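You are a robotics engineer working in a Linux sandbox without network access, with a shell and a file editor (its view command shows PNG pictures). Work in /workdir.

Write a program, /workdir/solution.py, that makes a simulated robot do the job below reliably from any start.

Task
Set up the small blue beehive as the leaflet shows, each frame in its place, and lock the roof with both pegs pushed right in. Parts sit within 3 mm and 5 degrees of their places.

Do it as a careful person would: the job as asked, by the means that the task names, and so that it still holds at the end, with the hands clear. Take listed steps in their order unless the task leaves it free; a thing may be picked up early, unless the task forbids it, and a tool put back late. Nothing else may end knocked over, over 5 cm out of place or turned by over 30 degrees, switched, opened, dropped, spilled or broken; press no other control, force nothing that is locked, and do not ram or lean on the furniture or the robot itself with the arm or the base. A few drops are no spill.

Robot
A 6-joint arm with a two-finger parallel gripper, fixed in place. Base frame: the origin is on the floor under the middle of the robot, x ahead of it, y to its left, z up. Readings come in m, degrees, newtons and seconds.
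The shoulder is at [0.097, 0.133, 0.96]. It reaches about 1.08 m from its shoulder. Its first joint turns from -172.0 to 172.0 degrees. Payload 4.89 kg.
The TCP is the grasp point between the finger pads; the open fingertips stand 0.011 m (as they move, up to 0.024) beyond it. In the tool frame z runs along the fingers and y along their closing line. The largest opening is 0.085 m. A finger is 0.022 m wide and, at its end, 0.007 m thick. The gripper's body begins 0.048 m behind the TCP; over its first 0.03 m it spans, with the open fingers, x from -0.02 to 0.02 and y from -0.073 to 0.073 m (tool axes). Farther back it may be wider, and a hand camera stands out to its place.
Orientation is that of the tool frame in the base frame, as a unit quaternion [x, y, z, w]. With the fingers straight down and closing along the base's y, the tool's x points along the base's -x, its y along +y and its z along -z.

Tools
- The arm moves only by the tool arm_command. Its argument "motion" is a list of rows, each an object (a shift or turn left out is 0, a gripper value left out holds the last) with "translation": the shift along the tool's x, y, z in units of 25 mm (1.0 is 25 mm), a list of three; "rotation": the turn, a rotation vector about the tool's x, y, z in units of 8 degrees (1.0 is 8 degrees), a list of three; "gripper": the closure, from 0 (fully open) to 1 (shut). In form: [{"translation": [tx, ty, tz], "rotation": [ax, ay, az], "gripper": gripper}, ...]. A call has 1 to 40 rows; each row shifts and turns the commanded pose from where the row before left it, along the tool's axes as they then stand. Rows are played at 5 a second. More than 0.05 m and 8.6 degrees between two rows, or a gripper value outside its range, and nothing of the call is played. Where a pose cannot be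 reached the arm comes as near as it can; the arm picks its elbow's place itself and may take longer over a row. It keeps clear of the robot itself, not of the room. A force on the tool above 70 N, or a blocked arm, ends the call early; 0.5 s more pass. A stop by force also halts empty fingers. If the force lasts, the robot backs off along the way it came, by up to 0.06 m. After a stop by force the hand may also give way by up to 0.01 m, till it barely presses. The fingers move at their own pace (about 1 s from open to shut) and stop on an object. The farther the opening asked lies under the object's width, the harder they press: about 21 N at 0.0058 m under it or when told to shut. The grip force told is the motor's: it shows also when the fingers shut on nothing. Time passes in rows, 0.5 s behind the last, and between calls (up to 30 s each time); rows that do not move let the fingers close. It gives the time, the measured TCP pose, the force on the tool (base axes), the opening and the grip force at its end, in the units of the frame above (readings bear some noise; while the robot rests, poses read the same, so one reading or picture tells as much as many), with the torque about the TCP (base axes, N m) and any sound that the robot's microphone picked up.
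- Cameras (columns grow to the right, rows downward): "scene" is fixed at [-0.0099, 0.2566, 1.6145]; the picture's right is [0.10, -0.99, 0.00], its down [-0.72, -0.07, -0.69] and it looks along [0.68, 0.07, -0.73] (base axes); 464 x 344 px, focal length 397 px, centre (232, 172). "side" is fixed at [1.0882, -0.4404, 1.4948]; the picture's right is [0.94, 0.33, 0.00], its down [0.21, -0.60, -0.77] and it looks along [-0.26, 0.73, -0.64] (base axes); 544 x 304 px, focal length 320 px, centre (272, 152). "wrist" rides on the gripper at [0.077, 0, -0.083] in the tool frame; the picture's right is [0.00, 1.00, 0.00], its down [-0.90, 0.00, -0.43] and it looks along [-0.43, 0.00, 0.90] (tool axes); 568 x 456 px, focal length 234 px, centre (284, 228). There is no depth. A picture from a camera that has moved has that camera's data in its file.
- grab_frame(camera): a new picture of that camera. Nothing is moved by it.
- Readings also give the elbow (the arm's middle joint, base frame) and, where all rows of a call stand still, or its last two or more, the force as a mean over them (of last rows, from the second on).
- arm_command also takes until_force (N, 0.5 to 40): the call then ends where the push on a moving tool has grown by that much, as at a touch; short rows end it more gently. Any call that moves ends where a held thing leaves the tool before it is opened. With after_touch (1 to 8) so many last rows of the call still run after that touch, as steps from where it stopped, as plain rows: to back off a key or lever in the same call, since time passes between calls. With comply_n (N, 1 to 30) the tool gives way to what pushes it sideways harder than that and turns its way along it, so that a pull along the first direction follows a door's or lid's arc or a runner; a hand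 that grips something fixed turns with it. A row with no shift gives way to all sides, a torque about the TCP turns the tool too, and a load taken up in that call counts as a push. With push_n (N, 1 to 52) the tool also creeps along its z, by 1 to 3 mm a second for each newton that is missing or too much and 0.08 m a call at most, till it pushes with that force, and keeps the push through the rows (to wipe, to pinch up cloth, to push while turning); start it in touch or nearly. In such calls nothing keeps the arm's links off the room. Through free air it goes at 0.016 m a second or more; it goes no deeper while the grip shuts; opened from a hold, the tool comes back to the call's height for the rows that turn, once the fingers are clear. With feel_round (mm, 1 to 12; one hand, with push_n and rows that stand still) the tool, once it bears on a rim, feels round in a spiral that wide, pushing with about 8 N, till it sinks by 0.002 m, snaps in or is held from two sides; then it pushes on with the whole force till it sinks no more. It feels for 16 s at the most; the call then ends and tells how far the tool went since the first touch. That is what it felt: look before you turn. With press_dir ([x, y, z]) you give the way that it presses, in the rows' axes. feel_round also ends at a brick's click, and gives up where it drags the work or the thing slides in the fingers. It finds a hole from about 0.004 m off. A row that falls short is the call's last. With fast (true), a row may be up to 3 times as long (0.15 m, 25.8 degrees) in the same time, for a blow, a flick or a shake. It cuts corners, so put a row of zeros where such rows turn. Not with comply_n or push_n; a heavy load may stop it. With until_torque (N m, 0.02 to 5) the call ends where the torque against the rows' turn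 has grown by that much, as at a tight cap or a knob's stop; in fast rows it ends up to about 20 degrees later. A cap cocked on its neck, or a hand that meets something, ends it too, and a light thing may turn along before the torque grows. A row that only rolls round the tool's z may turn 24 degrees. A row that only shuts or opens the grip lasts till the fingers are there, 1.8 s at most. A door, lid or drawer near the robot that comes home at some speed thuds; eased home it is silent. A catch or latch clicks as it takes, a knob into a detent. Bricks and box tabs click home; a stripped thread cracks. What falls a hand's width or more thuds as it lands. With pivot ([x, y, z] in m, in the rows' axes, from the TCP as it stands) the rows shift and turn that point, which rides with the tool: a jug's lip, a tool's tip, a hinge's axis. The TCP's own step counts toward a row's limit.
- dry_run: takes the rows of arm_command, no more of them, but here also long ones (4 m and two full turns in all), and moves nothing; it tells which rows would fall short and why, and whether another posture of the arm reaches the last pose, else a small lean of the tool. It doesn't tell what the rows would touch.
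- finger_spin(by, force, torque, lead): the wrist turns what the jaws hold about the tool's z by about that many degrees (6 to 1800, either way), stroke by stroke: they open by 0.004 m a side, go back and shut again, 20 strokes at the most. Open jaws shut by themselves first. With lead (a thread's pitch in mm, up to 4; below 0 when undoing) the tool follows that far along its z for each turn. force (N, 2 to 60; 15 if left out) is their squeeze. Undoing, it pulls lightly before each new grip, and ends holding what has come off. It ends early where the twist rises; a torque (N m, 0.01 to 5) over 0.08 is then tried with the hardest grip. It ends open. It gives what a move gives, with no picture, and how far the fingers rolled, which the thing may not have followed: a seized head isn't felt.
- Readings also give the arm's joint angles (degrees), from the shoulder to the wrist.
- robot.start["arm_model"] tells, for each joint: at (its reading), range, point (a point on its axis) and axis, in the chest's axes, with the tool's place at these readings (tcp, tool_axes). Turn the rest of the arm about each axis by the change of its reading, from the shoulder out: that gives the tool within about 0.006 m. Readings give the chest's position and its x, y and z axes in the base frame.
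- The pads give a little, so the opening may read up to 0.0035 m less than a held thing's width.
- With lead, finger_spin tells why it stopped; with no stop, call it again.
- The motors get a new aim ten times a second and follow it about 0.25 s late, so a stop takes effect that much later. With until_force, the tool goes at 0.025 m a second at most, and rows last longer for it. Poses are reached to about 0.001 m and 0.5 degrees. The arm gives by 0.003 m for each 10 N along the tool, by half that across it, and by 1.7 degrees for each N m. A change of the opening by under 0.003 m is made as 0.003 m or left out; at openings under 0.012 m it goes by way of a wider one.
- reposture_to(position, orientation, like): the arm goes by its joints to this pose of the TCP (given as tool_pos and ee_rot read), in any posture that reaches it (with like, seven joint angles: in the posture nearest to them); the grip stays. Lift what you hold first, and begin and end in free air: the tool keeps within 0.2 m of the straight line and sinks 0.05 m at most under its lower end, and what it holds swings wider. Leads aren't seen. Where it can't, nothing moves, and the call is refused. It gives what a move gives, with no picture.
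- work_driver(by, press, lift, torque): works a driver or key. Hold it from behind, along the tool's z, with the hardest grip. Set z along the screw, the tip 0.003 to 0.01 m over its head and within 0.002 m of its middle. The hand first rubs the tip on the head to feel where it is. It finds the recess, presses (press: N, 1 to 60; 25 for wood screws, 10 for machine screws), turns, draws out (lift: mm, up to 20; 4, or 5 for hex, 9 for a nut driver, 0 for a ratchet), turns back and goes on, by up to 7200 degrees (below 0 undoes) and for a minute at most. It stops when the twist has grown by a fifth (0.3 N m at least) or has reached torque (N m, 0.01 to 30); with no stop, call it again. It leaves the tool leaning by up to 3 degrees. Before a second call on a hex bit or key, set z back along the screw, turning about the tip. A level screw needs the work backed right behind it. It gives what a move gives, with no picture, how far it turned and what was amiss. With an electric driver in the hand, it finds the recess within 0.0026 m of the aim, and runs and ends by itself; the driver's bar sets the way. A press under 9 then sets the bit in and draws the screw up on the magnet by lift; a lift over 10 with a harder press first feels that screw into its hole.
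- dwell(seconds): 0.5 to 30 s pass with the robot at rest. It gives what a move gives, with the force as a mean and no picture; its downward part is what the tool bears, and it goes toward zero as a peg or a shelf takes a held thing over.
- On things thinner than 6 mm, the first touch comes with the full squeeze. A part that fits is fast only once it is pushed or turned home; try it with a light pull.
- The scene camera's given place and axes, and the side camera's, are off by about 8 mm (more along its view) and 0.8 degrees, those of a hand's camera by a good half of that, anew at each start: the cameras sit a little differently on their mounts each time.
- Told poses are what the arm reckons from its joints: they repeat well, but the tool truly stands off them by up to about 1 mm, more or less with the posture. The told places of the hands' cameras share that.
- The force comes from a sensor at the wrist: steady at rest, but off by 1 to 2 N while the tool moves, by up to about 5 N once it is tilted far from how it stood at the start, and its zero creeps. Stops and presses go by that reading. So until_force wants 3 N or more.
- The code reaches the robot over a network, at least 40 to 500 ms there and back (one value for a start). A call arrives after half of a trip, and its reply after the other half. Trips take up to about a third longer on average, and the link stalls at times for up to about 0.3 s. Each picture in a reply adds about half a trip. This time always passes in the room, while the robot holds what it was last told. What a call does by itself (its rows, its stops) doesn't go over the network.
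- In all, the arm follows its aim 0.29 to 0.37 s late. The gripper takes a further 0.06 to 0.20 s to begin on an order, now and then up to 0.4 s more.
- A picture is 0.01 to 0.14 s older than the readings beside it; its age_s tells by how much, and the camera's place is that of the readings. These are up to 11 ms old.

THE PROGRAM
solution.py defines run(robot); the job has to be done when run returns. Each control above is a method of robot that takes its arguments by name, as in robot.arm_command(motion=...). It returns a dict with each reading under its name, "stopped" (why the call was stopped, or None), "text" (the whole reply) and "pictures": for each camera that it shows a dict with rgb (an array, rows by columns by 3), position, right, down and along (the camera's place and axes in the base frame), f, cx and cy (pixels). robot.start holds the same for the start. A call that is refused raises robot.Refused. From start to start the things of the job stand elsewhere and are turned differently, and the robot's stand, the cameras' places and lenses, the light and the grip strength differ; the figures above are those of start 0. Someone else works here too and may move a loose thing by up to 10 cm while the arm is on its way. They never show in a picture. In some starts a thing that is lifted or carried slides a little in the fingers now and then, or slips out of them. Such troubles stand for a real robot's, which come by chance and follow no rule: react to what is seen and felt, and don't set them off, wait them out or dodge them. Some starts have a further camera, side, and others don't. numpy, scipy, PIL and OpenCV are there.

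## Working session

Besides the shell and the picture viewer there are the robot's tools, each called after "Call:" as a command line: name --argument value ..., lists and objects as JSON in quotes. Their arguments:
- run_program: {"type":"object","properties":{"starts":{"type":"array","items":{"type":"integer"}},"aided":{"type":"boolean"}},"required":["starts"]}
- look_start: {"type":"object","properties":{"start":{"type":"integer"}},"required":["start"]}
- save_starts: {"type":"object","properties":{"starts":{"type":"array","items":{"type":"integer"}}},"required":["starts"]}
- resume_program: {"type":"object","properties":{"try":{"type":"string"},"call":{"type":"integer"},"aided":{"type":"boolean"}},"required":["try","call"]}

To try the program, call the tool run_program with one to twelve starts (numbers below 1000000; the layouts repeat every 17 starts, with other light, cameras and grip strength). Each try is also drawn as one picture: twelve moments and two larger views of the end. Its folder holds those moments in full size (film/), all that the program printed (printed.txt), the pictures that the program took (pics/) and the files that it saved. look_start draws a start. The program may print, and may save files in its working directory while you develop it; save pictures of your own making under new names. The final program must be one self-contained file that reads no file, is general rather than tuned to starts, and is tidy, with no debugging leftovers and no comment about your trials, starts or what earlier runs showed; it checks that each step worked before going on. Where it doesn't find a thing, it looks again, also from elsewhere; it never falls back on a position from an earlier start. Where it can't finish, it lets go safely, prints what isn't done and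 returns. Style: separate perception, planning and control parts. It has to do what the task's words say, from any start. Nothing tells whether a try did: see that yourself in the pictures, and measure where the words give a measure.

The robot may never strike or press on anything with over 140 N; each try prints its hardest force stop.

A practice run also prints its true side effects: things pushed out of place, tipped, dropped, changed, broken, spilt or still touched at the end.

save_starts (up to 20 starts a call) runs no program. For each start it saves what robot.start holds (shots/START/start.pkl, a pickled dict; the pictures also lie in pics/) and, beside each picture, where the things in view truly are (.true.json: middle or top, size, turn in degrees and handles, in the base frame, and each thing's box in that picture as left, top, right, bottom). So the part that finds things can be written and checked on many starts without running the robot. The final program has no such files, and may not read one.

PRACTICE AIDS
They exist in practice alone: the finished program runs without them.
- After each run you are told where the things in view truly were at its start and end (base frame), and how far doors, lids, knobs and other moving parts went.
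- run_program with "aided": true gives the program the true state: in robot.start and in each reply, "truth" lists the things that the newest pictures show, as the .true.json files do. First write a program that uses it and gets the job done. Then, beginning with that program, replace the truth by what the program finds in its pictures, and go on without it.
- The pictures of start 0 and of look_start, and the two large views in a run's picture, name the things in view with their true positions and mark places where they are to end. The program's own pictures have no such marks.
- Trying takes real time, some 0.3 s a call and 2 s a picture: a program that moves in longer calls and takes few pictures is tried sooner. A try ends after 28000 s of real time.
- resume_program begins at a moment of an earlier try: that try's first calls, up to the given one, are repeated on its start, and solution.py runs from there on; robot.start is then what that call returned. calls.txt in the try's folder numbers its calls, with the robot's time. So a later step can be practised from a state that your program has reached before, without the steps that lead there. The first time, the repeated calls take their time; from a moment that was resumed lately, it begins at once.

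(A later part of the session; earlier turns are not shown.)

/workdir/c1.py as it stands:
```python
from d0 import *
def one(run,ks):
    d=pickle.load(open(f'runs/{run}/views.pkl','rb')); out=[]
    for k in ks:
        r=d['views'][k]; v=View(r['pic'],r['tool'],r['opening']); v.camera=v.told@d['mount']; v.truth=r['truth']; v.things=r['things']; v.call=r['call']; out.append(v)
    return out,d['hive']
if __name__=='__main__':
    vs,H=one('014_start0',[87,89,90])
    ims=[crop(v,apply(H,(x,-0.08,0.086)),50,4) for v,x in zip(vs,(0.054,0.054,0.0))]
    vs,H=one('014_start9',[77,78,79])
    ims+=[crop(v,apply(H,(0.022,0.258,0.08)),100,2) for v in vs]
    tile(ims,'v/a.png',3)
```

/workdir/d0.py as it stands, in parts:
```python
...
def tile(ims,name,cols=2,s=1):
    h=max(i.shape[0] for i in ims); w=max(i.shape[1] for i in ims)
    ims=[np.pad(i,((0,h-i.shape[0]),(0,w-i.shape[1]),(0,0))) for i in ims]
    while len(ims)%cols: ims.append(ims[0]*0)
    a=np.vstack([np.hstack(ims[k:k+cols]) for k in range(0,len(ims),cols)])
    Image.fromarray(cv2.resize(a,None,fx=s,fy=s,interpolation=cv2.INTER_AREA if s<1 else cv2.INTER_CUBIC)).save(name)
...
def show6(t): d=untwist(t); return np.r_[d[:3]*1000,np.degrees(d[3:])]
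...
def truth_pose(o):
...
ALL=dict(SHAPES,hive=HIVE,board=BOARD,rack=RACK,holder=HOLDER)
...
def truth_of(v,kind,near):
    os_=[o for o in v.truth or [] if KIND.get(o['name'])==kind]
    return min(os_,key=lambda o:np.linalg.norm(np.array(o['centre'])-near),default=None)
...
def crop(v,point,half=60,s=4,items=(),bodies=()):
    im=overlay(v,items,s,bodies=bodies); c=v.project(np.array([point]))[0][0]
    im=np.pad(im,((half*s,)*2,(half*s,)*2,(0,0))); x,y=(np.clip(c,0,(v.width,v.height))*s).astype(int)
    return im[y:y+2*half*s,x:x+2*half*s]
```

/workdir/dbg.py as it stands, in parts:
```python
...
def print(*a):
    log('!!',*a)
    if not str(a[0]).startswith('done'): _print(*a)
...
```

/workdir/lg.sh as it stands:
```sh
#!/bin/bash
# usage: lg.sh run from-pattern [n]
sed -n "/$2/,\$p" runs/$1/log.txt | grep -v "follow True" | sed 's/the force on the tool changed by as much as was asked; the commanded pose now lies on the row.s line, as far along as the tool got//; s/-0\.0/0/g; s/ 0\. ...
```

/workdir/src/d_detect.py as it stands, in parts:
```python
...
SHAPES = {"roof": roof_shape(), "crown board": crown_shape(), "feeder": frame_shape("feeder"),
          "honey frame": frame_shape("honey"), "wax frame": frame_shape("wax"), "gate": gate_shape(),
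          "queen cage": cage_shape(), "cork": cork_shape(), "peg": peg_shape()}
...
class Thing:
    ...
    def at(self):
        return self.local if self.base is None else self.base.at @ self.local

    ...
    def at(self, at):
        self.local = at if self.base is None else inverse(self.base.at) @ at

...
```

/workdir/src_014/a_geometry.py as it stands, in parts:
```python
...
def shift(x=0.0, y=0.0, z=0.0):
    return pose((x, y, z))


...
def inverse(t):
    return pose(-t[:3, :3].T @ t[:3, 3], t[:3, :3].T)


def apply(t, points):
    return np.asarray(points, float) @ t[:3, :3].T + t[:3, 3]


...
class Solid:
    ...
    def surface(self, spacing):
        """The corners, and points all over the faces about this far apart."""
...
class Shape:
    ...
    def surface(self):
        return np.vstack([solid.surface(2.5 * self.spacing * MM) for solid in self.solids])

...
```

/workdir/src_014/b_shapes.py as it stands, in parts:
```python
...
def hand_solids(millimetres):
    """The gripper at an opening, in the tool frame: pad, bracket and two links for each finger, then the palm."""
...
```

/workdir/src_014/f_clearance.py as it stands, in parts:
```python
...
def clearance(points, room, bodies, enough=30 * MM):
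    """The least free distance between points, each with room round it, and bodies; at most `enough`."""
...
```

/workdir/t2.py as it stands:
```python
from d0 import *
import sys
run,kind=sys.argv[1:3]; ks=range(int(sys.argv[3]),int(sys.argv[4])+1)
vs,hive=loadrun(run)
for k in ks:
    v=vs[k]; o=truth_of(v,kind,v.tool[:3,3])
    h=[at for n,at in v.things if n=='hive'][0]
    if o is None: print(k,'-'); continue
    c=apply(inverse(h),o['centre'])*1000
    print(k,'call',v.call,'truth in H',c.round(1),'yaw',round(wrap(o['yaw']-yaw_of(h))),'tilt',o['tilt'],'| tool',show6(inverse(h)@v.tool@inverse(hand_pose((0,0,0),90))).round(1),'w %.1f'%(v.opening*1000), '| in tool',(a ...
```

Call:
run_program --starts '[17,18,19,20,21,22,23,24,25,26,27,28]' --aided true

```text
start 17: the program ran to its end; ended at 713 s after 296 calls; force stops 0; side effects: none; picture: runs/015_start17/film.png
truly, at the start (base frame, m): red-marked honey frame middle [0.501, 0.623, 0.806], turned -45.0 degrees; pale wax frame middle [0.599, 0.525, 0.806], turned -45.0 degrees; pale wax frame middle [0.469, 0.656, 0.806], turned -45.0 degrees; red-marked honey frame middle [0.566, 0.558, 0.806], turned -45.0 degrees; frame feeder middle [0.534, 0.591, 0.806], turned -45.0 degrees; entrance gate middle [0.819, 0.065, 0.778], turned -45.0 degrees; crown board middle [0.414, 0.463, 0.766], turned -45.0 degrees; queen cage middle [1.015, 0.016, 0.747], turned 150.0 degrees; cork bung middle [0.79, 0.028, 0.763], turned 105.0 degrees; hive roof middle [0.914, 0.248, 0.811], turned 51.0 degrees; roof peg middle [0.62, 0.25, 0.76], turned -121.0 degrees; roof peg middle [0.651, 0.18, 0.76], turned 79.0 degrees
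truly, at the end (base frame, m): red-marked honey frame middle [0.733, 0.35, 0.819], turned -45.0 degrees; pale wax frame middle [0.682, 0.401, 0.819], turned -45.0 degrees; pale wax frame middle [0.708, 0.375, 0.819], turned -45.0 degrees; red-marked honey frame middle [0.657, 0.426, 0.819], turned -46.0 degrees; frame feeder middle [0.758, 0.324, 0.819], turned -46.0 degrees; entrance gate middle [0.655, 0.324, 0.79], turned -45.0 degrees; crown board middle [0.706, 0.376, 0.877], turned -45.0 degrees; queen cage middle [0.693, 0.389, 0.861], turned 135.0 degrees; cork bung middle [0.757, 0.326, 0.876], turned 118.0 degrees; hive roof middle [0.708, 0.377, 0.886], turned -45.0 degrees; roof peg middle [0.615, 0.36, 0.837], turned -45.0 degrees; roof peg middle [0.691, 0.284, 0.837], turned -45.0 degrees; hive body middle [0.695, 0.363, 0.81], turned -45.0 degrees; hive board middle [0.668, 0.336, 0.791], turned -45.0 degrees
steps done 12 real 1012s cpu 42s

start 18: the program ran to its end; ended at 1173 s after 512 calls; force stops 0; side effects: none; picture: runs/015_start18/film.png
truly, at the start (base frame, m): red-marked honey frame middle [0.466, 0.729, 0.806], turned -45.0 degrees; pale wax frame middle [0.563, 0.632, 0.806], turned -45.0 degrees; pale wax frame middle [0.433, 0.762, 0.806], turned -45.0 degrees; red-marked honey frame middle [0.531, 0.664, 0.806], turned -45.0 degrees; frame feeder middle [0.498, 0.697, 0.806], turned -45.0 degrees; entrance gate middle [0.783, 0.171, 0.778], turned -45.0 degrees; crown board middle [0.303, 0.634, 0.766], turned -22.0 degrees; queen cage middle [0.899, 0.033, 0.747], turned 137.0 degrees; cork bung middle [0.74, 0.149, 0.763], turned -44.0 degrees; hive roof middle [0.923, 0.272, 0.811], turned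 132.0 degrees; roof peg middle [0.628, 0.305, 0.76], turned 86.0 degrees; roof peg middle [0.745, 0.286, 0.76], turned 48.0 degrees
truly, at the end (base frame, m): red-marked honey frame middle [0.697, 0.456, 0.819], turned -45.0 degrees; pale wax frame middle [0.647, 0.507, 0.819], turned -45.0 degrees; pale wax frame middle [0.673, 0.482, 0.819], turned -45.0 degrees; red-marked honey frame middle [0.621, 0.532, 0.819], turned -45.0 degrees; frame feeder middle [0.722, 0.43, 0.819], turned -45.0 degrees; entrance gate middle [0.621, 0.43, 0.79], turned -46.0 degrees; crown board middle [0.673, 0.48, 0.877], turned -45.0 degrees; queen cage middle [0.661, 0.494, 0.861], turned 135.0 degrees; cork bung middle [0.724, 0.43, 0.876], turned -19.0 degrees; hive roof middle [0.674, 0.482, 0.886], turned -45.0 degrees; roof peg middle [0.58, 0.465, 0.836], turned -44.0 degrees; roof peg middle [0.656, 0.388, 0.836], turned -46.0 degrees; hive body middle [0.66, 0.469, 0.81], turned -45.0 degrees; hive board middle [0.633, 0.442, 0.791], turned -45.0 degrees
left peg in: the peg does not go in
left peg in: the peg does not go in
steps done 12 real 1842s cpu 69s

start 19: the program ran to its end; ended at 624 s after 307 calls; force stops 0; side effects: none; picture: runs/015_start19/film.png
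truly, at the start (base frame, m): red-marked honey frame middle [0.501, 0.623, 0.806], turned -45.0 degrees; pale wax frame middle [0.599, 0.525, 0.806], turned -45.0 degrees; pale wax frame middle [0.469, 0.656, 0.806], turned -45.0 degrees; red-marked honey frame middle [0.566, 0.558, 0.806], turned -45.0 degrees; frame feeder middle [0.534, 0.591, 0.806], turned -45.0 degrees; entrance gate middle [0.819, 0.065, 0.778], turned -45.0 degrees; crown board middle [0.328, 0.506, 0.766], turned -43.0 degrees; queen cage middle [0.909, 0.039, 0.779], turned -35.0 degrees; cork bung middle [0.774, 0.108, 0.763], turned 136.0 degrees; hive roof middle [0.911, 0.254, 0.811], turned -143.0 degrees; roof peg middle [0.628, 0.173, 0.76], turned 93.0 degrees; roof peg middle [0.739, 0.144, 0.76], turned 3.0 degrees; hive body middle [0.695, 0.363, 0.81], turned -45.0 degrees; hive board middle [0.668, 0.336, 0.791], turned -45.0 degrees
truly, at the end (base frame, m): red-marked honey frame middle [0.732, 0.349, 0.819], turned -45.0 degrees; pale wax frame middle [0.681, 0.401, 0.819], turned -45.0 degrees; pale wax frame middle [0.708, 0.375, 0.819], turned -45.0 degrees; red-marked honey frame middle [0.656, 0.427, 0.819], turned -45.0 degrees; frame feeder middle [0.759, 0.324, 0.819], turned -45.0 degrees; entrance gate middle [0.657, 0.324, 0.79], turned -45.0 degrees; crown board middle [0.708, 0.374, 0.877], turned -45.0 degrees; queen cage middle [0.696, 0.387, 0.861], turned -45.0 degrees; cork bung middle [0.76, 0.323, 0.876], turned -173.0 degrees; hive roof middle [0.71, 0.375, 0.886], turned -45.0 degrees; roof peg middle [0.616, 0.359, 0.837], turned -45.0 degrees; roof peg middle [0.693, 0.283, 0.837], turned -45.0 degrees; hive body middle [0.696, 0.363, 0.81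], turned -45.0 degrees; hive board middle [0.668, 0.336, 0.791], turned -45.0 degrees
steps done 12 real 996s cpu 43s

start 20: the program ran to its end; ended at 873 s after 433 calls; force stops 1, the hardest at 70 N; side effects: none; picture: runs/015_start20/film.png
truly, at the start (base frame, m): red-marked honey frame middle [0.36, 0.552, 0.806], turned -45.0 degrees; pale wax frame middle [0.457, 0.455, 0.806], turned -45.0 degrees; pale wax frame middle [0.327, 0.585, 0.806], turned -45.0 degrees; red-marked honey frame middle [0.425, 0.487, 0.806], turned -45.0 degrees; frame feeder middle [0.392, 0.52, 0.806], turned -45.0 degrees; entrance gate middle [0.677, -0.006, 0.778], turned -45.0 degrees; crown board middle [0.272, 0.392, 0.766], turned -45.0 degrees; queen cage middle [0.692, -0.125, 0.779], turned -104.0 degrees; cork bung middle [0.584, 0.01, 0.763], turned 77.0 degrees; hive roof middle [0.842, 0.156, 0.811], turned 88.0 degrees; roof peg middle [0.535, 0.142, 0.76], turned 29.0 degrees; roof peg middle [0.579, 0.063, 0.76], turned -45.0 degrees; hive body middle [0.554, 0.292, 0.81], turned -45.0 degrees; hive board middle [0.527, 0.265, 0.791], turned -45.0 degrees
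truly, at the end (base frame, m): red-marked honey frame middle [0.36, 0.552, 0.806], turned -45.0 degrees; pale wax frame middle [0.457, 0.455, 0.806], turned -45.0 degrees; pale wax frame middle [0.327, 0.585, 0.806], turned -45.0 degrees; red-marked honey frame middle [0.425, 0.487, 0.806], turned -45.0 degrees; frame feeder middle [0.392, 0.52, 0.806], turned -45.0 degrees; entrance gate middle [0.515, 0.254, 0.79], turned -45.0 degrees; crown board middle [0.272, 0.392, 0.766], turned -45.0 degrees; queen cage middle [0.692, -0.125, 0.779], turned -104.0 degrees; cork bung middle [0.584, 0.01, 0.763], turned 77.0 degrees; hive roof middle [0.842, 0.156, 0.811], turned 88.0 degrees; roof peg middle [0.535, 0.142, 0.76], turned 29.0 degrees; roof peg middle [0.579, 0.063, 0.76], turned -45.0 degrees; hive body middle [0.554, 0.293, 0.81], turned -45.0 degrees; hive board middle [0.527, 0.265, 0.791], turned -45.0 degrees
gate in its guides: the arm did not get through
gate in its guides: no gate was found
gate in its guides: no gate was found
gate in its guides: no gate was found
gate in its guides: no gate was found
gate in its guides: no gate was found
gate in its guides: no gate was found
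gave up: too many tries
not done: gate in its guides, honey frame in slot 1, honey frame in slot 4, wax frame in slot 2, wax frame in slot 3, feeder in slot 5, crown board on the hive, cork in the round hole, queen cage in the slot, roof on the hive, left peg in, right peg in
steps done 0 real 1095s cpu 56s

start 21: the program ran to its end; ended at 783 s after 333 calls; force stops 0; side effects: none; picture: runs/015_start21/film.png
truly, at the start (base frame, m): red-marked honey frame middle [0.537, 0.658, 0.806], turned -45.0 degrees; pale wax frame middle [0.634, 0.561, 0.806], turned -45.0 degrees; pale wax frame middle [0.504, 0.691, 0.806], turned -45.0 degrees; red-marked honey frame middle [0.602, 0.593, 0.806], turned -45.0 degrees; frame feeder middle [0.569, 0.626, 0.806], turned -45.0 degrees; entrance gate middle [0.854, 0.101, 0.778], turned -45.0 degrees; crown board middle [0.449, 0.499, 0.766], turned -45.0 degrees; queen cage middle [0.957, 0.038, 0.779], turned -25.0 degrees; cork bung middle [0.851, 0.153, 0.763], turned 138.0 degrees; hive roof middle [0.957, 0.275, 0.811], turned 52.0 degrees; roof peg middle [0.611, 0.222, 0.76], turned 126.0 degrees; roof peg middle [0.691, 0.206, 0.76], turned 57.0 degrees
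truly, at the end (base frame, m): red-marked honey frame middle [0.769, 0.385, 0.819], turned -45.0 degrees; pale wax frame middle [0.717, 0.437, 0.819], turned -45.0 degrees; pale wax frame middle [0.743, 0.409, 0.819], turned -45.0 degrees; red-marked honey frame middle [0.692, 0.461, 0.819], turned -45.0 degrees; frame feeder middle [0.794, 0.359, 0.819], turned -45.0 degrees; entrance gate middle [0.691, 0.359, 0.79], turned -45.0 degrees; crown board middle [0.742, 0.41, 0.877], turned -45.0 degrees; queen cage middle [0.73, 0.423, 0.861], turned -45.0 degrees; cork bung middle [0.793, 0.36, 0.876], turned 124.0 degrees; hive roof middle [0.744, 0.411, 0.886], turned -45.0 degrees; roof peg middle [0.727, 0.319, 0.837], turned -45.0 degrees; roof peg middle [0.651, 0.395, 0.837], turned -45.0 degrees; hive body middle [0.731, 0.399, 0.81], turned -45.0 degrees; hive board middle [0.704, 0.371, 0.791], turned -45.0 degrees
wax frame in slot 2: the wax frame slipped out
steps done 12 real 1137s cpu 45s

start 22: the program ran to its end; ended at 766 s after 365 calls; force stops 0; side effects: none; picture: runs/015_start22/film.png
truly, at the start (base frame, m): red-marked honey frame middle [0.501, 0.623, 0.806], turned -45.0 degrees; pale wax frame middle [0.599, 0.525, 0.806], turned -45.0 degrees; pale wax frame middle [0.469, 0.655, 0.806], turned -45.0 degrees; red-marked honey frame middle [0.566, 0.558, 0.806], turned -45.0 degrees; frame feeder middle [0.534, 0.59, 0.806], turned -45.0 degrees; entrance gate middle [0.819, 0.065, 0.778], turned -45.0 degrees; crown board middle [0.416, 0.433, 0.766], turned 134.0 degrees; queen cage middle [0.796, -0.023, 0.779], turned -109.0 degrees; cork bung middle [0.856, 0.109, 0.763], turned -146.0 degrees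; hive roof middle [0.942, 0.25, 0.811], turned -51.0 degrees; roof peg middle [0.681, 0.221, 0.76], turned -140.0 degrees; roof peg middle [0.764, 0.145, 0.76], turned -129.0 degrees; hive board middle [0.668, 0.336, 0.791], turned -45.0 degrees; hive body middle [0.695, 0.363, 0.81], turned -45.0 degrees
truly, at the end (base frame, m): red-marked honey frame middle [0.733, 0.349, 0.819], turned -46.0 degrees; pale wax frame middle [0.683, 0.401, 0.819], turned -46.0 degrees; pale wax frame middle [0.708, 0.376, 0.819], turned -46.0 degrees; red-marked honey frame middle [0.657, 0.427, 0.819], turned -45.0 degrees; frame feeder middle [0.759, 0.325, 0.819], turned -45.0 degrees; entrance gate middle [0.657, 0.325, 0.79], turned -45.0 degrees; crown board middle [0.708, 0.376, 0.877], turned -45.0 degrees; queen cage middle [0.696, 0.388, 0.861], turned -46.0 degrees; cork bung middle [0.759, 0.324, 0.876], turned -101.0 degrees; hive roof middle [0.708, 0.377, 0.886], turned -45.0 degrees; roof peg middle [0.616, 0.361, 0.836], turned -45.0 degrees; roof peg middle [0.692, 0.284, 0.837], turned -45.0 degrees; hive body middle [0.696, 0.364, 0.81], turned -45.0 degrees; hive board middle [0.668, 0.336, 0.791], turned -45.0 degrees
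honey frame in slot 4: the honey frame slipped out
steps done 12 real 1102s cpu 48s

start 23: the program ran to its end; ended at 685 s after 342 calls; force stops 0; side effects: none; picture: runs/015_start23/film.png
truly, at the start (base frame, m): red-marked honey frame middle [0.431, 0.552, 0.806], turned -45.0 degrees; pale wax frame middle [0.528, 0.455, 0.806], turned -45.0 degrees; pale wax frame middle [0.398, 0.585, 0.806], turned -45.0 degrees; red-marked honey frame middle [0.496, 0.487, 0.806], turned -45.0 degrees; frame feeder middle [0.463, 0.52, 0.806], turned -45.0 degrees; entrance gate middle [0.748, -0.006, 0.778], turned -45.0 degrees; crown board middle [0.301, 0.385, 0.766], turned 135.0 degrees; queen cage middle [0.851, -0.053, 0.779], turned 77.0 degrees; cork bung middle [0.686, -0.045, 0.763], turned 93.0 degrees; hive roof middle [0.907, 0.134, 0.811], turned -168.0 degrees; roof peg middle [0.566, 0.08, 0.76], turned 94.0 degrees; roof peg middle [0.617, 0.029, 0.76], turned -122.0 degrees
truly, at the end (base frame, m): red-marked honey frame middle [0.662, 0.279, 0.819], turned -45.0 degrees; pale wax frame middle [0.611, 0.33, 0.819], turned -45.0 degrees; pale wax frame middle [0.636, 0.304, 0.819], turned -45.0 degrees; red-marked honey frame middle [0.585, 0.355, 0.819], turned -45.0 degrees; frame feeder middle [0.687, 0.254, 0.819], turned -45.0 degrees; entrance gate middle [0.586, 0.254, 0.79], turned -45.0 degrees; crown board middle [0.637, 0.305, 0.877], turned -45.0 degrees; queen cage middle [0.624, 0.318, 0.861], turned 135.0 degrees; cork bung middle [0.688, 0.254, 0.876], turned 147.0 degrees; hive roof middle [0.638, 0.306, 0.886], turned -45.0 degrees; roof peg middle [0.545, 0.289, 0.837], turned -45.0 degrees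; roof peg middle [0.621, 0.213, 0.837], turned -45.0 degrees; hive body middle [0.625, 0.292, 0.81], turned -45.0 degrees; hive board middle [0.598, 0.265, 0.791], turned -45.0 degrees
honey frame in slot 4: the honey frame slipped out
right peg in: the peg slipped out
right peg in: the peg is not where it was
steps done 12 real 1019s cpu 40s

start 24: the program ran to its end; ended at 654 s after 316 calls; force stops 0; side effects: none; picture: runs/015_start24/film.png
truly, at the start (base frame, m): red-marked honey frame middle [0.36, 0.694, 0.806], turned -45.0 degrees; pale wax frame middle [0.457, 0.596, 0.806], turned -45.0 degrees; pale wax frame middle [0.327, 0.726, 0.806], turned -45.0 degrees; red-marked honey frame middle [0.425, 0.629, 0.806], turned -45.0 degrees; frame feeder middle [0.392, 0.661, 0.806], turned -45.0 degrees; entrance gate middle [0.677, 0.136, 0.778], turned -45.0 degrees; crown board middle [0.189, 0.609, 0.766], turned -40.0 degrees; queen cage middle [0.655, 0.052, 0.779], turned 104.0 degrees; cork bung middle [0.622, 0.12, 0.763], turned 146.0 degrees; hive roof middle [0.852, 0.302, 0.811], turned 148.0 degrees; roof peg middle [0.547, 0.236, 0.76], turned -45.0 degrees; roof peg middle [0.595, 0.225, 0.76], turned -87.0 degrees
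truly, at the end (base frame, m): red-marked honey frame middle [0.592, 0.42, 0.819], turned -45.0 degrees; pale wax frame middle [0.54, 0.471, 0.819], turned -45.0 degrees; pale wax frame middle [0.566, 0.445, 0.819], turned -45.0 degrees; red-marked honey frame middle [0.515, 0.497, 0.819], turned -45.0 degrees; frame feeder middle [0.617, 0.394, 0.819], turned -45.0 degrees; entrance gate middle [0.516, 0.395, 0.79], turned -44.0 degrees; crown board middle [0.566, 0.445, 0.877], turned -45.0 degrees; queen cage middle [0.553, 0.458, 0.861], turned 136.0 degrees; cork bung middle [0.617, 0.395, 0.876], turned -162.0 degrees; hive roof middle [0.567, 0.447, 0.886], turned -45.0 degrees; roof peg middle [0.475, 0.43, 0.837], turned -45.0 degrees; roof peg middle [0.551, 0.353, 0.837], turned -45.0 degrees; hive body middle [0.554, 0.434, 0.81], turned -45.0 degrees; hive board middle [0.527, 0.407, 0.791], turned -45.0 degrees
right peg in: the peg is not where it was
steps done 12 real 899s cpu 45s

start 25: the program ran to its end; ended at 644 s after 293 calls; force stops 0; side effects: none; picture: runs/015_start25/film.png
truly, at the start (base frame, m): red-marked honey frame middle [0.325, 0.588, 0.806], turned -45.0 degrees; pale wax frame middle [0.422, 0.49, 0.806], turned -45.0 degrees; pale wax frame middle [0.292, 0.62, 0.806], turned -45.0 degrees; red-marked honey frame middle [0.39, 0.523, 0.806], turned -45.0 degrees; frame feeder middle [0.357, 0.555, 0.806], turned -45.0 degrees; entrance gate middle [0.642, 0.03, 0.778], turned -45.0 degrees; crown board middle [0.233, 0.453, 0.766], turned -32.0 degrees; queen cage middle [0.591, 0.143, 0.779], turned 6.0 degrees; cork bung middle [0.58, 0.057, 0.763], turned -45.0 degrees; hive roof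 middle [0.8, 0.168, 0.811], turned 51.0 degrees; roof peg middle [0.465, 0.139, 0.76], turned -120.0 degrees; roof peg middle [0.532, 0.068, 0.76], turned 148.0 degrees
truly, at the end (base frame, m): red-marked honey frame middle [0.557, 0.314, 0.819], turned -45.0 degrees; pale wax frame middle [0.506, 0.364, 0.819], turned -45.0 degrees; pale wax frame middle [0.531, 0.34, 0.819], turned -45.0 degrees; red-marked honey frame middle [0.479, 0.39, 0.819], turned -45.0 degrees; frame feeder middle [0.582, 0.288, 0.819], turned -45.0 degrees; entrance gate middle [0.48, 0.288, 0.79], turned -45.0 degrees; crown board middle [0.531, 0.339, 0.877], turned -45.0 degrees; queen cage middle [0.518, 0.352, 0.861], turned -45.0 degrees; cork bung middle [0.582, 0.289, 0.876], turned 4.0 degrees; hive roof middle [0.532, 0.34, 0.886], turned -45.0 degrees; roof peg middle [0.439, 0.324, 0.837], turned -45.0 degrees; roof peg middle [0.516, 0.247, 0.837], turned -45.0 degrees; hive body middle [0.519, 0.328, 0.81], turned -45.0 degrees; hive board middle [0.491, 0.301, 0.791], turned -45.0 degrees
steps done 12 real 984s cpu 43s

start 26: the program ran to its end; ended at 646 s after 325 calls; force stops 0; side effects: none; picture: runs/015_start26/film.png
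truly, at the start (base frame, m): red-marked honey frame middle [0.501, 0.694, 0.806], turned -45.0 degrees; pale wax frame middle [0.599, 0.596, 0.806], turned -45.0 degrees; pale wax frame middle [0.469, 0.726, 0.806], turned -45.0 degrees; red-marked honey frame middle [0.566, 0.629, 0.806], turned -45.0 degrees; frame feeder middle [0.534, 0.661, 0.806], turned -45.0 degrees; entrance gate middle [0.819, 0.136, 0.778], turned -45.0 degrees; crown board middle [0.414, 0.534, 0.766], turned -45.0 degrees; queen cage middle [0.867, 0.026, 0.779], turned -17.0 degrees; cork bung middle [0.748, 0.132, 0.763], turned -1.0 degrees; hive roof middle [0.991, 0.277, 0.811], turned 8.0 degrees; roof peg middle [0.663, 0.256, 0.76], turned 83.0 degrees; roof peg middle [0.757, 0.259, 0.76], turned 138.0 degrees
truly, at the end (base frame, m): red-marked honey frame middle [0.732, 0.421, 0.819], turned -45.0 degrees; pale wax frame middle [0.681, 0.472, 0.819], turned -45.0 degrees; pale wax frame middle [0.706, 0.446, 0.819], turned -45.0 degrees; red-marked honey frame middle [0.656, 0.498, 0.819], turned -45.0 degrees; frame feeder middle [0.758, 0.395, 0.819], turned -45.0 degrees; entrance gate middle [0.656, 0.395, 0.79], turned -45.0 degrees; crown board middle [0.708, 0.447, 0.877], turned -45.0 degrees; queen cage middle [0.695, 0.459, 0.861], turned -44.0 degrees; cork bung middle [0.759, 0.396, 0.876], turned 44.0 degrees; hive roof middle [0.708, 0.448, 0.886], turned -45.0 degrees; roof peg middle [0.611, 0.428, 0.835], turned -43.0 degrees; roof peg middle [0.757, 0.259, 0.76], turned 138.0 degrees; hive body middle [0.695, 0.434, 0.81], turned -45.0 degrees; hive board middle [0.668, 0.407, 0.791], turned -45.0 degrees
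wax frame in slot 3: the wax frame slipped out
crown board on the hive: the crown board is not where it was
right peg in: the fingers met something at the peg
right peg in: the fingers met something at the peg
right peg in: the fingers met something at the peg
right peg in: the fingers met something at the peg
right peg in: the fingers met something at the peg
right peg in: the fingers met something at the peg
right peg in: the fingers met something at the peg
gave up: too many tries
not done: right peg in
steps done 11 real 901s cpu 43s

start 27: the program ran to its end; ended at 186 s after 89 calls; force stops 0; side effects: none; picture: runs/015_start27/film.png
truly, at the start (base frame, m): red-marked honey frame middle [0.289, 0.623, 0.806], turned -45.0 degrees; pale wax frame middle [0.387, 0.525, 0.806], turned -45.0 degrees; pale wax frame middle [0.257, 0.655, 0.806], turned -45.0 degrees; red-marked honey frame middle [0.354, 0.558, 0.806], turned -45.0 degrees; frame feeder middle [0.322, 0.59, 0.806], turned -45.0 degrees; entrance gate middle [0.607, 0.065, 0.778], turned -45.0 degrees; crown board middle [0.202, 0.463, 0.766], turned -45.0 degrees; queen cage middle [0.719, 0.015, 0.779], turned -131.0 degrees; cork bung middle [0.617, 0.139, 0.763], turned -95.0 degrees; hive roof middle [0.752, 0.218, 0.811], turned -62.0 degrees; roof peg middle [0.459, 0.2, 0.76], turned -137.0 degrees; roof peg middle [0.552, 0.187, 0.76], turned 144.0 degrees
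truly, at the end (base frame, m): red-marked honey frame middle [0.289, 0.623, 0.806], turned -45.0 degrees; pale wax frame middle [0.387, 0.525, 0.806], turned -45.0 degrees; pale wax frame middle [0.257, 0.655, 0.806], turned -45.0 degrees; red-marked honey frame middle [0.354, 0.558, 0.806], turned -45.0 degrees; frame feeder middle [0.322, 0.59, 0.806], turned -45.0 degrees; entrance gate middle [0.377, 0.289, 0.756], turned 11.0 degrees; crown board middle [0.202, 0.463, 0.766], turned -45.0 degrees; queen cage middle [0.719, 0.015, 0.779], turned -131.0 degrees; cork bung middle [0.617, 0.139, 0.763], turned -96.0 degrees; hive roof middle [0.752, 0.218, 0.811], turned -62.0 degrees; roof peg middle [0.459, 0.2, 0.76], turned -137.0 degrees; roof peg middle [0.552, 0.187, 0.76], turned 144.0 degrees; hive body middle [0.484, 0.363, 0.81], turned -45.0 degrees; hive board middle [0.456, 0.336, 0.791], turned -45.0 degrees
gate in its guides: the gate does not go in
gate in its guides: the gate is not where it was
gate in its guides: the gate is not where it was
gate in its guides: the gate is not where it was
gate in its guides: the gate is not where it was
gate in its guides: the gate is not where it was
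gate in its guides: the gate is not where it was
gave up: too many tries
not done: gate in its guides, honey frame in slot 1, honey frame in slot 4, wax frame in slot 2, wax frame in slot 3, feeder in slot 5, crown board on the hive, cork in the round hole, queen cage in the slot, roof on the hive, left peg in, right peg in
steps done 0 real 240s cpu 29s

start 28: the program ran to its end; ended at 685 s after 293 calls; force stops 0; side effects: none; picture: runs/015_start28/film.png
truly, at the start (base frame, m): red-marked honey frame middle [0.431, 0.764, 0.806], turned -45.0 degrees; pale wax frame middle [0.528, 0.667, 0.806], turned -45.0 degrees; pale wax frame middle [0.398, 0.797, 0.806], turned -45.0 degrees; red-marked honey frame middle [0.496, 0.699, 0.806], turned -45.0 degrees; frame feeder middle [0.463, 0.732, 0.806], turned -45.0 degrees; entrance gate middle [0.748, 0.206, 0.778], turned -45.0 degrees; crown board middle [0.351, 0.634, 0.766], turned 138.0 degrees; queen cage middle [0.843, 0.059, 0.747], turned 129.0 degrees; cork bung middle [0.718, 0.141, 0.763], turned -148.0 degrees; hive roof middle [0.894, 0.361, 0.811], turned 137.0 degrees; roof peg middle [0.565, 0.332, 0.76], turned 10.0 degrees; roof peg middle [0.722, 0.362, 0.76], turned -14.0 degrees; hive body middle [0.625, 0.505, 0.81], turned -45.0 degrees; hive board middle [0.598, 0.477, 0.791], turned -45.0 degrees
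truly, at the end (base frame, m): red-marked honey frame middle [0.662, 0.49, 0.819], turned -45.0 degrees; pale wax frame middle [0.611, 0.542, 0.819], turned -45.0 degrees; pale wax frame middle [0.637, 0.516, 0.819], turned -45.0 degrees; red-marked honey frame middle [0.585, 0.567, 0.819], turned -45.0 degrees; frame feeder middle [0.688, 0.466, 0.819], turned -45.0 degrees; entrance gate middle [0.586, 0.466, 0.79], turned -45.0 degrees; crown board middle [0.636, 0.517, 0.877], turned -45.0 degrees; queen cage middle [0.623, 0.531, 0.861], turned 135.0 degrees; cork bung middle [0.686, 0.466, 0.876], turned -102.0 degrees; hive roof middle [0.637, 0.518, 0.886], turned -45.0 degrees; roof peg middle [0.621, 0.425, 0.837], turned -45.0 degrees; roof peg middle [0.544, 0.501, 0.837], turned -45.0 degrees; hive body middle [0.625, 0.505, 0.81], turned -45.0 degrees; hive board middle [0.598, 0.477, 0.791], turned -45.0 degrees
steps done 12 real 971s cpu 41s
```

```bash
cd /workdir && for s in 21 22 23 26; do grep -B3 -A4 "slipped" runs/015_start$s/log.txt | grep -E "stopped|recover|found|plan" | sed 's/stopped=stopped//; s/the held thing left the tool; the commanded pose is now the measured one//' | cut -c1-150; echo; done; ./lg.sh 015_start20 "== gate" 16 220; echo; ./lg.sh 015_start27 "== gate" 22 170;  python t2.py 015_start27 gate 16 22 | cut -c1-200
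```

```text
   #94  in row 6:  F=[0.1 1.  0.2] M=[-0.14  0.02  0.01] w=0.0 {}
   recover held=wax frame tool [-184.4 28.2 125.3 0.3 0.0 0.2]
   found [('wax frame', '[-184.3 27.8 97.1 0.0 -0.0 0.5]')] missing []
   plan wax frame in slot 2 cost 0.6 w22 open36 at [-184.3 27.8 97.1 0.0 -0.0 0.5]

   #88  in row 6:  F=[-0.3  0.1 -0.6] M=[-0.01 -0.05  0.  ] w=0.0 {}
   recover held=honey frame tool [-321.1 26.7 125.8 0.3 0.0 -0.1]
   found [('honey frame', '[-320.2 27.7 97.1 0.0 0.0 -0.7]')] missing []
   plan honey frame in slot 4 cost 0.0 w22 open36 at [-320.2 27.7 97.1 0.0 0.0 -0.7]

   #76  in row 7:  F=[ 0.5 -0.2  0.3] M=[-0.01  0.05  0.  ] w=0.0 {}
   recover held=honey frame tool [-319.3 28.2 230.6 -0.9 -1.0 -0.0]
   found [('honey frame', '[-319.2 29.6 97.1 -0.0 0.0 0.1]')] missing []
   plan honey frame in slot 4 cost 0.0 w22 open36 at [-319.2 29.6 97.1 -0.0 0.0 0.1]
   #288  in row 14:  F=[-0.2 -1.3  1.9] M=[0.07 0.07 0.09] w=0.0 {}
   recover held=peg tool [87.7 -171.8 86.2 21.3 -4.1 -23.5]
   found [('peg', '[113.5 -172.4 8.0 0.0 0.0 -39.3]')] missing []
   plan right peg in cost 0.1 w16 open30 at [113.5 -172.4 8.0 0.0 0.0 -39.3]

   #117  in row 6:  F=[0.9 0.  0.3] M=[ 0.    0.13 -0.02] w=0.0 {}
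   recover held=wax frame tool [-367.1 29.8 126.8 0.0 -0.0 -0.1]
   found [('wax frame', '[-368.4 30.1 97.2 0.0 0.0 -0.2]')] missing []
   plan wax frame in slot 3 cost 0.6 w22 open36 at [-368.4 30.1 97.2 0.0 0.0 -0.2]

== gate in its guides #32 t=72
   plan gate in its guides cost 0.1 w48 open62 at [297.7 -140.4 0 0 0 0.1]
   track gate v[16] True d=[0.3 0.4 0 0 0 0] 1.00/86
   #37 feel True left=[0.4 0.9 -0.4 -0.1 0.1 0.1] F=[-1.4 -1.   0.9] M=[ 08 -0.17  02]
   track gate v[17] True d=[0.1 0.1 -0.2 0 0 -0.2] 0.99/86
   #39 feel True left=[0.4 0.9 -0.1 0 0.1 0.3] F=[-1.4 -0.9  0.8] M=[ 08 -0.18  02]
   track gate v[18] True d=[0 0 -0.1 0 0 -0.1] 0.99/86
   #41 shut 48.0
   #42 feel True left=[0.7 0.7 -0.1 0 0 0] F=[-1.1 -0.5  0.6] M=[ 04 -0.13  0.  ]
   track_held gate v19 firm d=[0 -0.6 -0.5 -0.2 0 0] 1.00/145
   track hive v[19] True d=[-0.2 -0.1 -0.1 0 0 0] 0.88/589
   #45 stopped=stopped in row 5: the force on the tool passed its limit at 70 N (the readings are from after the stop); the commanded pose is now the measured one F=[-0.5 -0.9  0.6] M=[ 08 06  05] w=0.048 {}
   #45 follow False left=[11.0 0.9 25.3 0 -0.4 0]
!! gate in its guides: the arm did not get through
   recover held=gate tool [0.7 -84.1 132.1 19.9 0 0]
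   found [] missing ['gate']

== gate in its guides #32 t=64
   plan gate in its guides cost 0.1 w48 open62 at [297.9 -139.8 -0.2 0 0 0.7]
   track gate v[16] True d=[0.6 0.2 0 0 0 0] 1.00/86
   #37 feel True left=[1.3 0.1 -0.6 0 0.1 0.2] F=[-0.1  0.   0. ] M=[ 01 02 01]
   track gate v[17] True d=[-0.1 0.3 -0.2 0 0 -0.3] 1.00/86
   #39 feel True left=[1.1 0.2 -0.3 -0.1 0 0] F=[ 0.2 -0.4  0. ] M=[06 03 0.  ]
   track gate v[18] True d=[-0.1 0.1 -0.2 0 0 -0.2] 1.00/86
   #41 shut 47.9
   #42 feel True left=[0.4 0.4 -1.0 -0.1 -0.1 0] F=[ 0.5  0.  -1.5] M=[06 03 0.  ]
   track_held gate v19 firm d=[0 0 0 0 0 0] 0.94/143
   track hive v[19] True d=[0.2 0 -0.4 0 0 0.1] 0.86/596
   track_held gate v20 firm d=[0 -0.3 -0.2 -0.2 0 0] 0.83/143 0.83/143 0.69/147 0.29/150
   track hive v[20] True d=[0.1 0.9 -0.1 0 0 -0.1] 0.93/408
!! gate in its guides: the gate does not go in
   recover held=gate tool [0.5 -84.0 178.4 20.2 0.1 0.1]
   found [('gate', '[-12.6 -126.9 0 0 0 146.8]')] missing []
   plan gate in its guides cost 0.1 w48 open62 at [-12.6 -126.9 0 0 0 146.8]
   track gate v[22] False d=[0 0 0 0 0 0] 0.16/174 0.20/174 0.20/174 0.13/204 0.21/174
   found [('gate', '[-13.0 -129.2 0 0 0 145.8]')] missing []
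!! gate in its guides: the gate is not where it was
   recover held=None tool [-12.9 -90.6 194.9 -14.8 0.1 -0.2]
   plan gate in its guides cost 0.1 w48 open62 at [-13.0 -129.2 0 0 0 145.8]
16 call 35 truth in H [ 298.9 -139.3   26.2] yaw 0 tilt 0 | tool [ 298.3 -177.6  121.3   20.     0.1    0.9] w 62.3 | in tool [ -3.4  -1.  102.4]
17 call 38 truth in H [ 298.9 -139.3   26.2] yaw 0 tilt 0 | tool [ 298.7 -152.3   55.5   20.1    0.1    0.9] w 62.3 | in tool [-2.1 -0.4 32. ]
18 call 40 truth in H [ 298.9 -139.3   26.2] yaw 0 tilt 0 | tool [ 298.6 -152.5   55.3   20.1   -0.     0.4] w 62.3 | in tool [-2.3 -0.3 31.9]
19 call 44 truth in H [  0.3 -70.6 149.2] yaw 0 tilt 0 | tool [  0.2 -84.9 178.7  20.2   0.1   0.1] w 47.9 | in tool [-3.2 -0.3 32.6]
20 call 46 truth in H [  0.1 -70.6  75.6] yaw 0 tilt 1 | tool [ -0.  -84.5 104.7  20.2   0.1   0. ] w 47.9 | in tool [-3.1 -0.2 32.1]
21 call 51 truth in H [ -22.4 -145.1    4.7] yaw 56 tilt 90 | tool [  0.1 -35.1 318.5 -14.8   0.   -0.1] w 51.4 | in tool [ 26.3  22.2 331.5]
22 call 54 truth in H [ -22.4 -145.1    4.7] yaw 56 tilt 90 | tool [ -34.3 -159.8  122.1   19.7   -5.7  -32.7] w 61.6 | in tool [ 22.9  -2.2 116.7]
```

```bash
cd /workdir && ./lg.sh 015_start26 "== left peg" 40 170 | grep -v "track hive\|track roof"; echo;  ./lg.sh 015_start18 "== left peg" 200 150 | grep -E "plan|!!|feel False|track_held|found" | head -42
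```

```text
== left peg in #259 t=510
   plan left peg in cost 2.2 w16 open25 at [101.5 -165.9 8.2 0 0 129.7]
   track peg v[87] True d=[-0.4 -0.2 -0.1 0 0 -0.9] 0.72/90
   #264 feel True left=[-0.9 0.5 0.7 -0.3 -0.2 -0.4] F=[-0.3 -0.3 -0.3] M=[ 03  01 03]
   track peg v[88] True d=[-0.5 -0.5 -0.2 0 0 -0.1] 0.96/73
   #266 shut 15.9
   #267 feel True left=[-0.7 0.5 0.3 0 0 0] F=[-1.   0.4 -0.4] M=[06 08  01]
   track_held peg v89 SLID [0.9 5.5 -5.1 0.1 -0.2 -1.2] d=[0.9 5.5 -5.1 0.1 -0.2 -1.2] 0.19/27 0.62/29 0.55/62 0.31/29 0.39/33 0.62/29 0.35/40 0.76/50 0.87/52
   track_held peg v90 firm d=[0 0 0 0 0 0] 0.83/46 0.83/46 0.87/45 0.39/71
   track_held peg v91 firm d=[0.1 0 0 0 0 -0.1] 0.90/49 0.85/52 0.39/71 0.86/50
   #276 feel True left=[-0.9 -0.7 -0.3 -0.1 0 -0.2] F=[ 0.5 -1.5  0. ] M=[0.18 09 0.11]
   track_placed peg v[92] True d=[-0.5 -1.4 -1.0 0.4 -0.2 0.2] 0.93/73
   let_go True off=[-0.5 -2.3 -2.2 7.4 -0.3 0.2]
!! done: left peg in
== right peg in #279 t=552
   plan right peg in cost 4.5 w16 open30 at [166.6 -98.5 8.3 0 0 -177.6]
   track peg v[93] True d=[-0.2 -0.4 0 0 0 -0.1] 0.85/117
   #285 stopped=stopped in row 19:  F=[ 0.3 -0.6  0.6] M=[ 02 03 03] w=0.03 {}
   #285 feel False left=[0.4 -0.6 3.9 -0.1 0 0.2] F=[ 0.3 -0.6  0.6] M=[ 02 03 03]
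!! right peg in: the fingers met something at the peg
   recover held=None tool [175.7 -51.4 97.8 -8.7 -31.2 -175.7]
   plan right peg in cost 4.1 w16 open30 at [166.7 -98.2 8.3 0 0 -177.7]
   track peg v[94] True d=[0.4 0.1 0 0 0 -0.1] 0.83/114
   #291 stopped=stopped in row 19:  F=[-0.1  0.   0. ] M=[ 01  01 02] w=0.03 {}
   #291 feel False left=[0.4 -1.2 5.3 -0.2 -0.2 0.4] F=[-0.1  0.   0. ] M=[ 01  01 02]
!! right peg in: the fingers met something at the peg
   recover held=None tool [173.2 -55.6 71.0 -9.2 -38.0 -174.5]
   plan right peg in cost 4.1 w16 open30 at [166.3 -98.3 8.3 0 0 -177.8]
   track peg v[95] True d=[-0.1 0.2 0 0 0 -0.1] 0.78/114
   #297 stopped=stopped in row 19:  F=[-0.4 -0.7 -0.3] M=[ 07 04 02] w=0.03 {}
   #297 feel False left=[-0.1 -1.8 4.8 0 -0.2 0.4] F=[-0.4 -0.7 -0.3] M=[ 07 04 02]
!! right peg in: the fingers met something at the peg

   plan staging cost 0 w16 open30 at [91.9 -155.5 7.5 0 0 131.7]
   track_held peg v89 SLID [0.2 -0.6 -2.5 -3.8 0 -0.2] d=[0.2 -0.6 -2.5 -3.8 0 -0.2] 0.66/70 0.77/70 0.64/72 0.38/78 0.76/71 0.71/72 0.76/72
   plan staging cost 1.0 w16 open30 at [71.1 -165.3 2.8 -6.1 -0.6 -91.1]
   track_held peg v94 SLID [0.2 0.1 2.2 0.9 0 -0.5] d=[0.2 0.1 2.2 0.9 0 -0.5] 0.70/56 0.87/55 0.87/55 0.31/83
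   track_held peg v95 firm d=[0 0 0 0 0 -0.1] 0.87/55 0.86/57 0.88/56 0.13/70
   plan staging cost 1.0 w16 open30 at [67.5 -157.3 3.0 -5.7 -0.4 -45.3]
   track_held peg v100 firm d=[0 0.4 0.3 0.1 0 0] 0.87/52 0.87/52 0.87/52 0.30/82
   plan left peg in cost 0.1 w16 open30 at [66.9 -157.4 7.1 0.3 -0.2 -45.8]
   track_held peg v105 firm d=[0 0.1 0 -0.1 0 0] 1.00/30
   track_held peg v106 firm d=[0 0 0 0 0 0] 0.93/30
   #328 feel False left=[-10.0 0.1 4.7 0.2 0.2 -0.1] F=[-0.5  1.4  0.8] M=[06 0.17 0.11]
   track_held peg v107 firm d=[0 0 0 0 0 0] 1.00/30
   track_held peg v108 firm d=[0 0 0 0 0 0] 0.93/30
   #334 feel False left=[-10.2 0.3 5.0 0.1 0.1 -0.4] F=[-0.5 -1.5  0.3] M=[02  0.1   0.  ]
   track_held peg v109 firm d=[0 0 0 0 0 0] 0.90/30 0.96/28 0.25/63 0.74/34
   track_held peg v110 firm d=[0 0 0 0 0 0] 0.90/30 0.96/28 0.22/64 0.58/33
   #340 feel False left=[-9.6 -0.8 5.0 0.2 0.3 -0.3] F=[-0.4  0.8  1.4] M=[04  03  01]
   track_held peg v111 firm d=[0 0 0 0 0 0] 0.93/30
   #344 feel False left=[-15.6 0.7 6.4 0.1 0.1 -0.3] F=[ 0.8 -0.1  0. ] M=[08  0.12  01]
   track_held peg v112 firm d=[0 0 0 0 0 0] 0.93/30
   #348 feel False left=[-10.5 0 4.7 0.3 -0.1 -0.1] F=[0.2 0.7 0.7] M=[05  0.12  04]
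   track_held peg v113 firm d=[0 0 0 0 0 0] 1.00/30
   #352 feel False left=[-11.7 0.2 5.9 0.2 0.3 -0.1] F=[-0.8 -0.8  0.8] M=[01  09  03]
   track_held peg v114 firm d=[0.1 0 0 0 0 0] 0.93/30
   #356 feel False left=[-8.9 -0.7 4.5 0.4 0.3 -0.1] F=[-0.9  2.2  1.3] M=[01  0.12  0.11]
   track_held peg v115 firm d=[0 0 0 0 0 0] 0.93/30
   #360 feel False left=[-17.0 0.4 8.9 0.1 0.2 -0.2] F=[ 0.  -0.5  1.6] M=[03  08  01]
!! left peg in: the peg does not go in
   found [('peg', '[-51.4 -136.8 8.0 0 0 -0.1]')] missing []
   plan left peg in cost 0.1 w16 open30 at [-51.4 -136.8 8.0 0 0 -0.1]
   track_held peg v119 firm d=[0 0 0 0 0 0] 0.70/30 0.70/30 0.22/60 0.26/34 0.67/30 0.65/31 0.40/47
   track_held peg v120 firm d=[0 0 0 0 0 0] 0.70/30 0.67/30 0.22/60 0.38/42 0.61/31 0.41/46 0.67/30
   track_held peg v121 SLID [-0.1 0.1 -0.1 2.9 0 0.1] d=[-0.1 0.1 -0.1 2.9 0 0.1] 0.63/30 0.63/30 0.22/60 0.75/36 0.74/39 0.63/30 0.63/30
   #381 feel False left=[-13.3 -0.7 4.9 0.4 0.1 0.3] F=[-0.9  2.1  0.8] M=[0.   04 08]
   track_held peg v122 SLID [0.1 0.2 3.3 4.1 0 -0.2] d=[0.1 0.2 3.3 4.1 0 -0.2] 0.69/36 0.67/30 0.34/64 0.23/62 0.59/41 0.90/39 0.67/30
   track_held peg v123 SLID [-0.4 4.1 -5.6 -5.6 0.4 0.9] d=[-0.4 4.1 -5.6 -5.6 0.4 0.9] 0.69/39 0.61/38 0.27/66 0.29/42 0.61/36 0.60/43 0.69/39 1.00/3
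   track_held peg v124 firm d=[0 0 0 -0.1 0 0] 0.93/30
   #389 feel False left=[-11.7 0.6 4.3 0 0.1 0] F=[-0.4 -1.   0.9] M=[06  0.11 01]
   track_held peg v125 firm d=[0 0 0 0 0 0] 0.93/30
   #393 feel False left=[-11.9 0.5 4.2 0 0.1 0] F=[-0.7 -0.3  1.2] M=[0.   03 02]
   track_held peg v126 firm d=[0 0 0 0 0 0] 0.93/30
   #397 feel False left=[-14.8 0.8 4.7 0.1 0.2 0.1] F=[-0.1  0.2  0.1] M=[03 06 06]
```

```bash
cd /workdir && python - <<'EOF'
from c1 import *
vs,H=one('015_start18',[104,105,106,108,119,120,122])
for v in vs:
    out=[]
    for kind in ('hive','roof','peg'):
        o=truth_of(v,kind,v.tool[:3,3]); b=min((at for n,at in v.things if n==kind),key=lambda at:np.linalg.norm(at[:3,3]-v.tool[:3,3]))
        if o: out.append(f"{kind} T{(apply(inverse(H),truth_pose(o)[:3,3])*1000).round(1)} y{o['yaw']:.0f} t{o['tilt']} B{show6(inverse(H)@b).round(1)}")
    print(v.call,' | '.join(out))
ims=[crop(v,apply(v.tool,(0,0,0.02)),60,3,items=[(SHAPES['peg'],min((at for n,at in v.things if n=='peg'),key=lambda at:np.linalg.norm(at[:3,3]-v.tool[:3,3])))]) for v in vs[:3]]
vs,H=one('015_start26',[88,89,91])
ims+=[crop(v,apply(v.tool,(0,0,0.02)),60,3,items=[(SHAPES['peg'],min((at for n,at in v.things if n=='peg'),key=lambda at:np.linalg.norm(at[:3,3]-v.tool[:3,3])))]) for v in vs[:3]]
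tile(ims,'v/a.png',3)
v=one('015_start26',[93])[0][0]
peg=min((at for n,at in v.things if n=='peg'),key=lambda at:np.linalg.norm(at[:3,3]-v.tool[:3,3]))
for d in np.arange(0.05,0.075,0.004):
    tool=v.tool@shift(z=d)
    print(round(d,3),[(n,[round(clearance(apply(tool,s.surface(0.003)),0,[(ALL[n].solids,at)])*1000,1) for s in hand_solids(30)]) for n,at in v.things if n in('roof','board')])
EOF
```

```text
320 hive T[-0.  -0.6  1. ] y-45 t0 B[ 0.   0.4 -0.1  0.  -0.   0.2] | roof T[ 1.4 -0.1 76. ] y-45 t0 B[ 1.2  0.6 75.7 -0.1  0.2 -0.4] | peg T[  65.6 -158.1    9. ] y-90 t0 B[  67.1 -158.     7.1    0.3   -0.2  -45.2]
324 hive T[-0.  -0.6  1. ] y-45 t0 B[ 0.   0.4 -0.1  0.  -0.   0.2] | roof T[ 1.4 -0.1 76. ] y-45 t0 B[ 1.2  0.6 75.7 -0.1  0.2 -0.4] | peg T[ -53.5 -135.9   90. ] y-45 t1 B[ -53.7 -134.9   87.3   -0.2    0.5   -0.3]
326 hive T[-0.  -0.6  1. ] y-45 t0 B[ 0.5  0.1 -0.2  0.  -0.  -0.1] | roof T[ 1.4 -0.1 76. ] y-45 t0 B[ 1.4 -0.6 75.2 -0.1  0.2 -0.4] | peg T[ -53.6 -103.4   88. ] y-45 t1 B[ -53.4 -102.5   86.1    0.1    0.3   -0.3]
332 hive T[-0.  -0.6  1. ] y-45 t0 B[ 0.1  0.1 -0.3  0.  -0.   0. ] | roof T[ 1.4 -1.6 76. ] y-45 t0 B[ 1.7 -2.1 74.9 -0.1  0.2  0.5] | peg T[ -50.8 -106.2   89. ] y-45 t1 B[ -51.  -105.    86.8    0.2    0.3    0.2]
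375 hive T[-0.  -0.6  1. ] y-45 t0 B[ 0.4  0.2 -0.3  0.  -0.  -0.1] | roof T[ 2.1  2.  76. ] y-45 t0 B[ 1.8 -0.8 74.8 -0.   0.1  0.6] | peg T[ -50.  -136.6   88. ] y-44 t0 B[ -50.2 -137.3   86.3   -0.3   -0.     0.8]
377 hive T[-0.  -0.6  1. ] y-45 t0 B[ 0.4  0.3 -0.2  0.  -0.  -0.1] | roof T[ 2.1  2.  76. ] y-45 t0 B[ 1.6  0.6 75.2 -0.   0.1  0.2] | peg T[ -52.1 -134.5   88. ] y-45 t0 B[ -51.2 -134.8   86.1   -0.3   -0.     0.3]
383 hive T[-0.  -0.6  1. ] y-45 t0 B[ 0.4  0.4 -0.2  0.  -0.  -0.1] | roof T[ 2.1  2.  76. ] y-45 t0 B[ 2.1  1.3 75.  -0.   0.1  0.2] | peg T[ -51.5 -101.3   88. ] y-45 t3 B[ -51.4 -101.2   86.     0.     0.1    0.4]
0.05 [('board', [np.float64(23.9), 30.0, 30.0, 30.0, np.float64(20.2), np.float64(26.1), 30.0, 30.0, 30.0]), ('roof', [30.0, 30.0, 30.0, np.float64(5.4), 30.0, 30.0, 30.0, 30.0, 30.0])]
0.054 [('board', [np.float64(20.2), np.float64(26.7), 30.0, 30.0, np.float64(16.5), np.float64(22.4), 30.0, 30.0, 30.0]), ('roof', [30.0, 30.0, 30.0, np.float64(5.1), 30.0, 30.0, 30.0, 30.0, 30.0])]
0.058 [('board', [np.float64(16.4), np.float64(23.0), 30.0, 30.0, np.float64(12.8), np.float64(18.6), 30.0, 30.0, 30.0]), ('roof', [30.0, 30.0, 30.0, np.float64(4.7), 30.0, 30.0, 30.0, 30.0, 30.0])]
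0.062 [('board', [np.float64(12.7), np.float64(19.3), 30.0, 30.0, np.float64(9.0), np.float64(14.9), 30.0, 30.0, 30.0]), ('roof', [30.0, 30.0, 30.0, np.float64(4.3), 30.0, 30.0, 30.0, 30.0, 30.0])]
0.066 [('board', [np.float64(9.0), np.float64(15.5), 30.0, 30.0, np.float64(5.3), np.float64(11.1), 30.0, 30.0, 30.0]), ('roof', [30.0, 30.0, 30.0, np.float64(3.9), 30.0, 30.0, 30.0, 30.0, 30.0])]
0.07 [('board', [np.float64(5.2), np.float64(11.8), 30.0, 30.0, np.float64(1.5), np.float64(7.4), 30.0, 30.0, 30.0]), ('roof', [30.0, 30.0, 30.0, np.float64(3.5), 30.0, 30.0, 30.0, 30.0, 30.0])]
0.074 [('board', [np.float64(1.5), np.float64(8.0), 30.0, 30.0, np.float64(-2.2), np.float64(3.7), 30.0, 30.0, 30.0]), ('roof', [30.0, 30.0, 30.0, np.float64(3.2), 30.0, 30.0, 30.0, 30.0, 30.0])]
```

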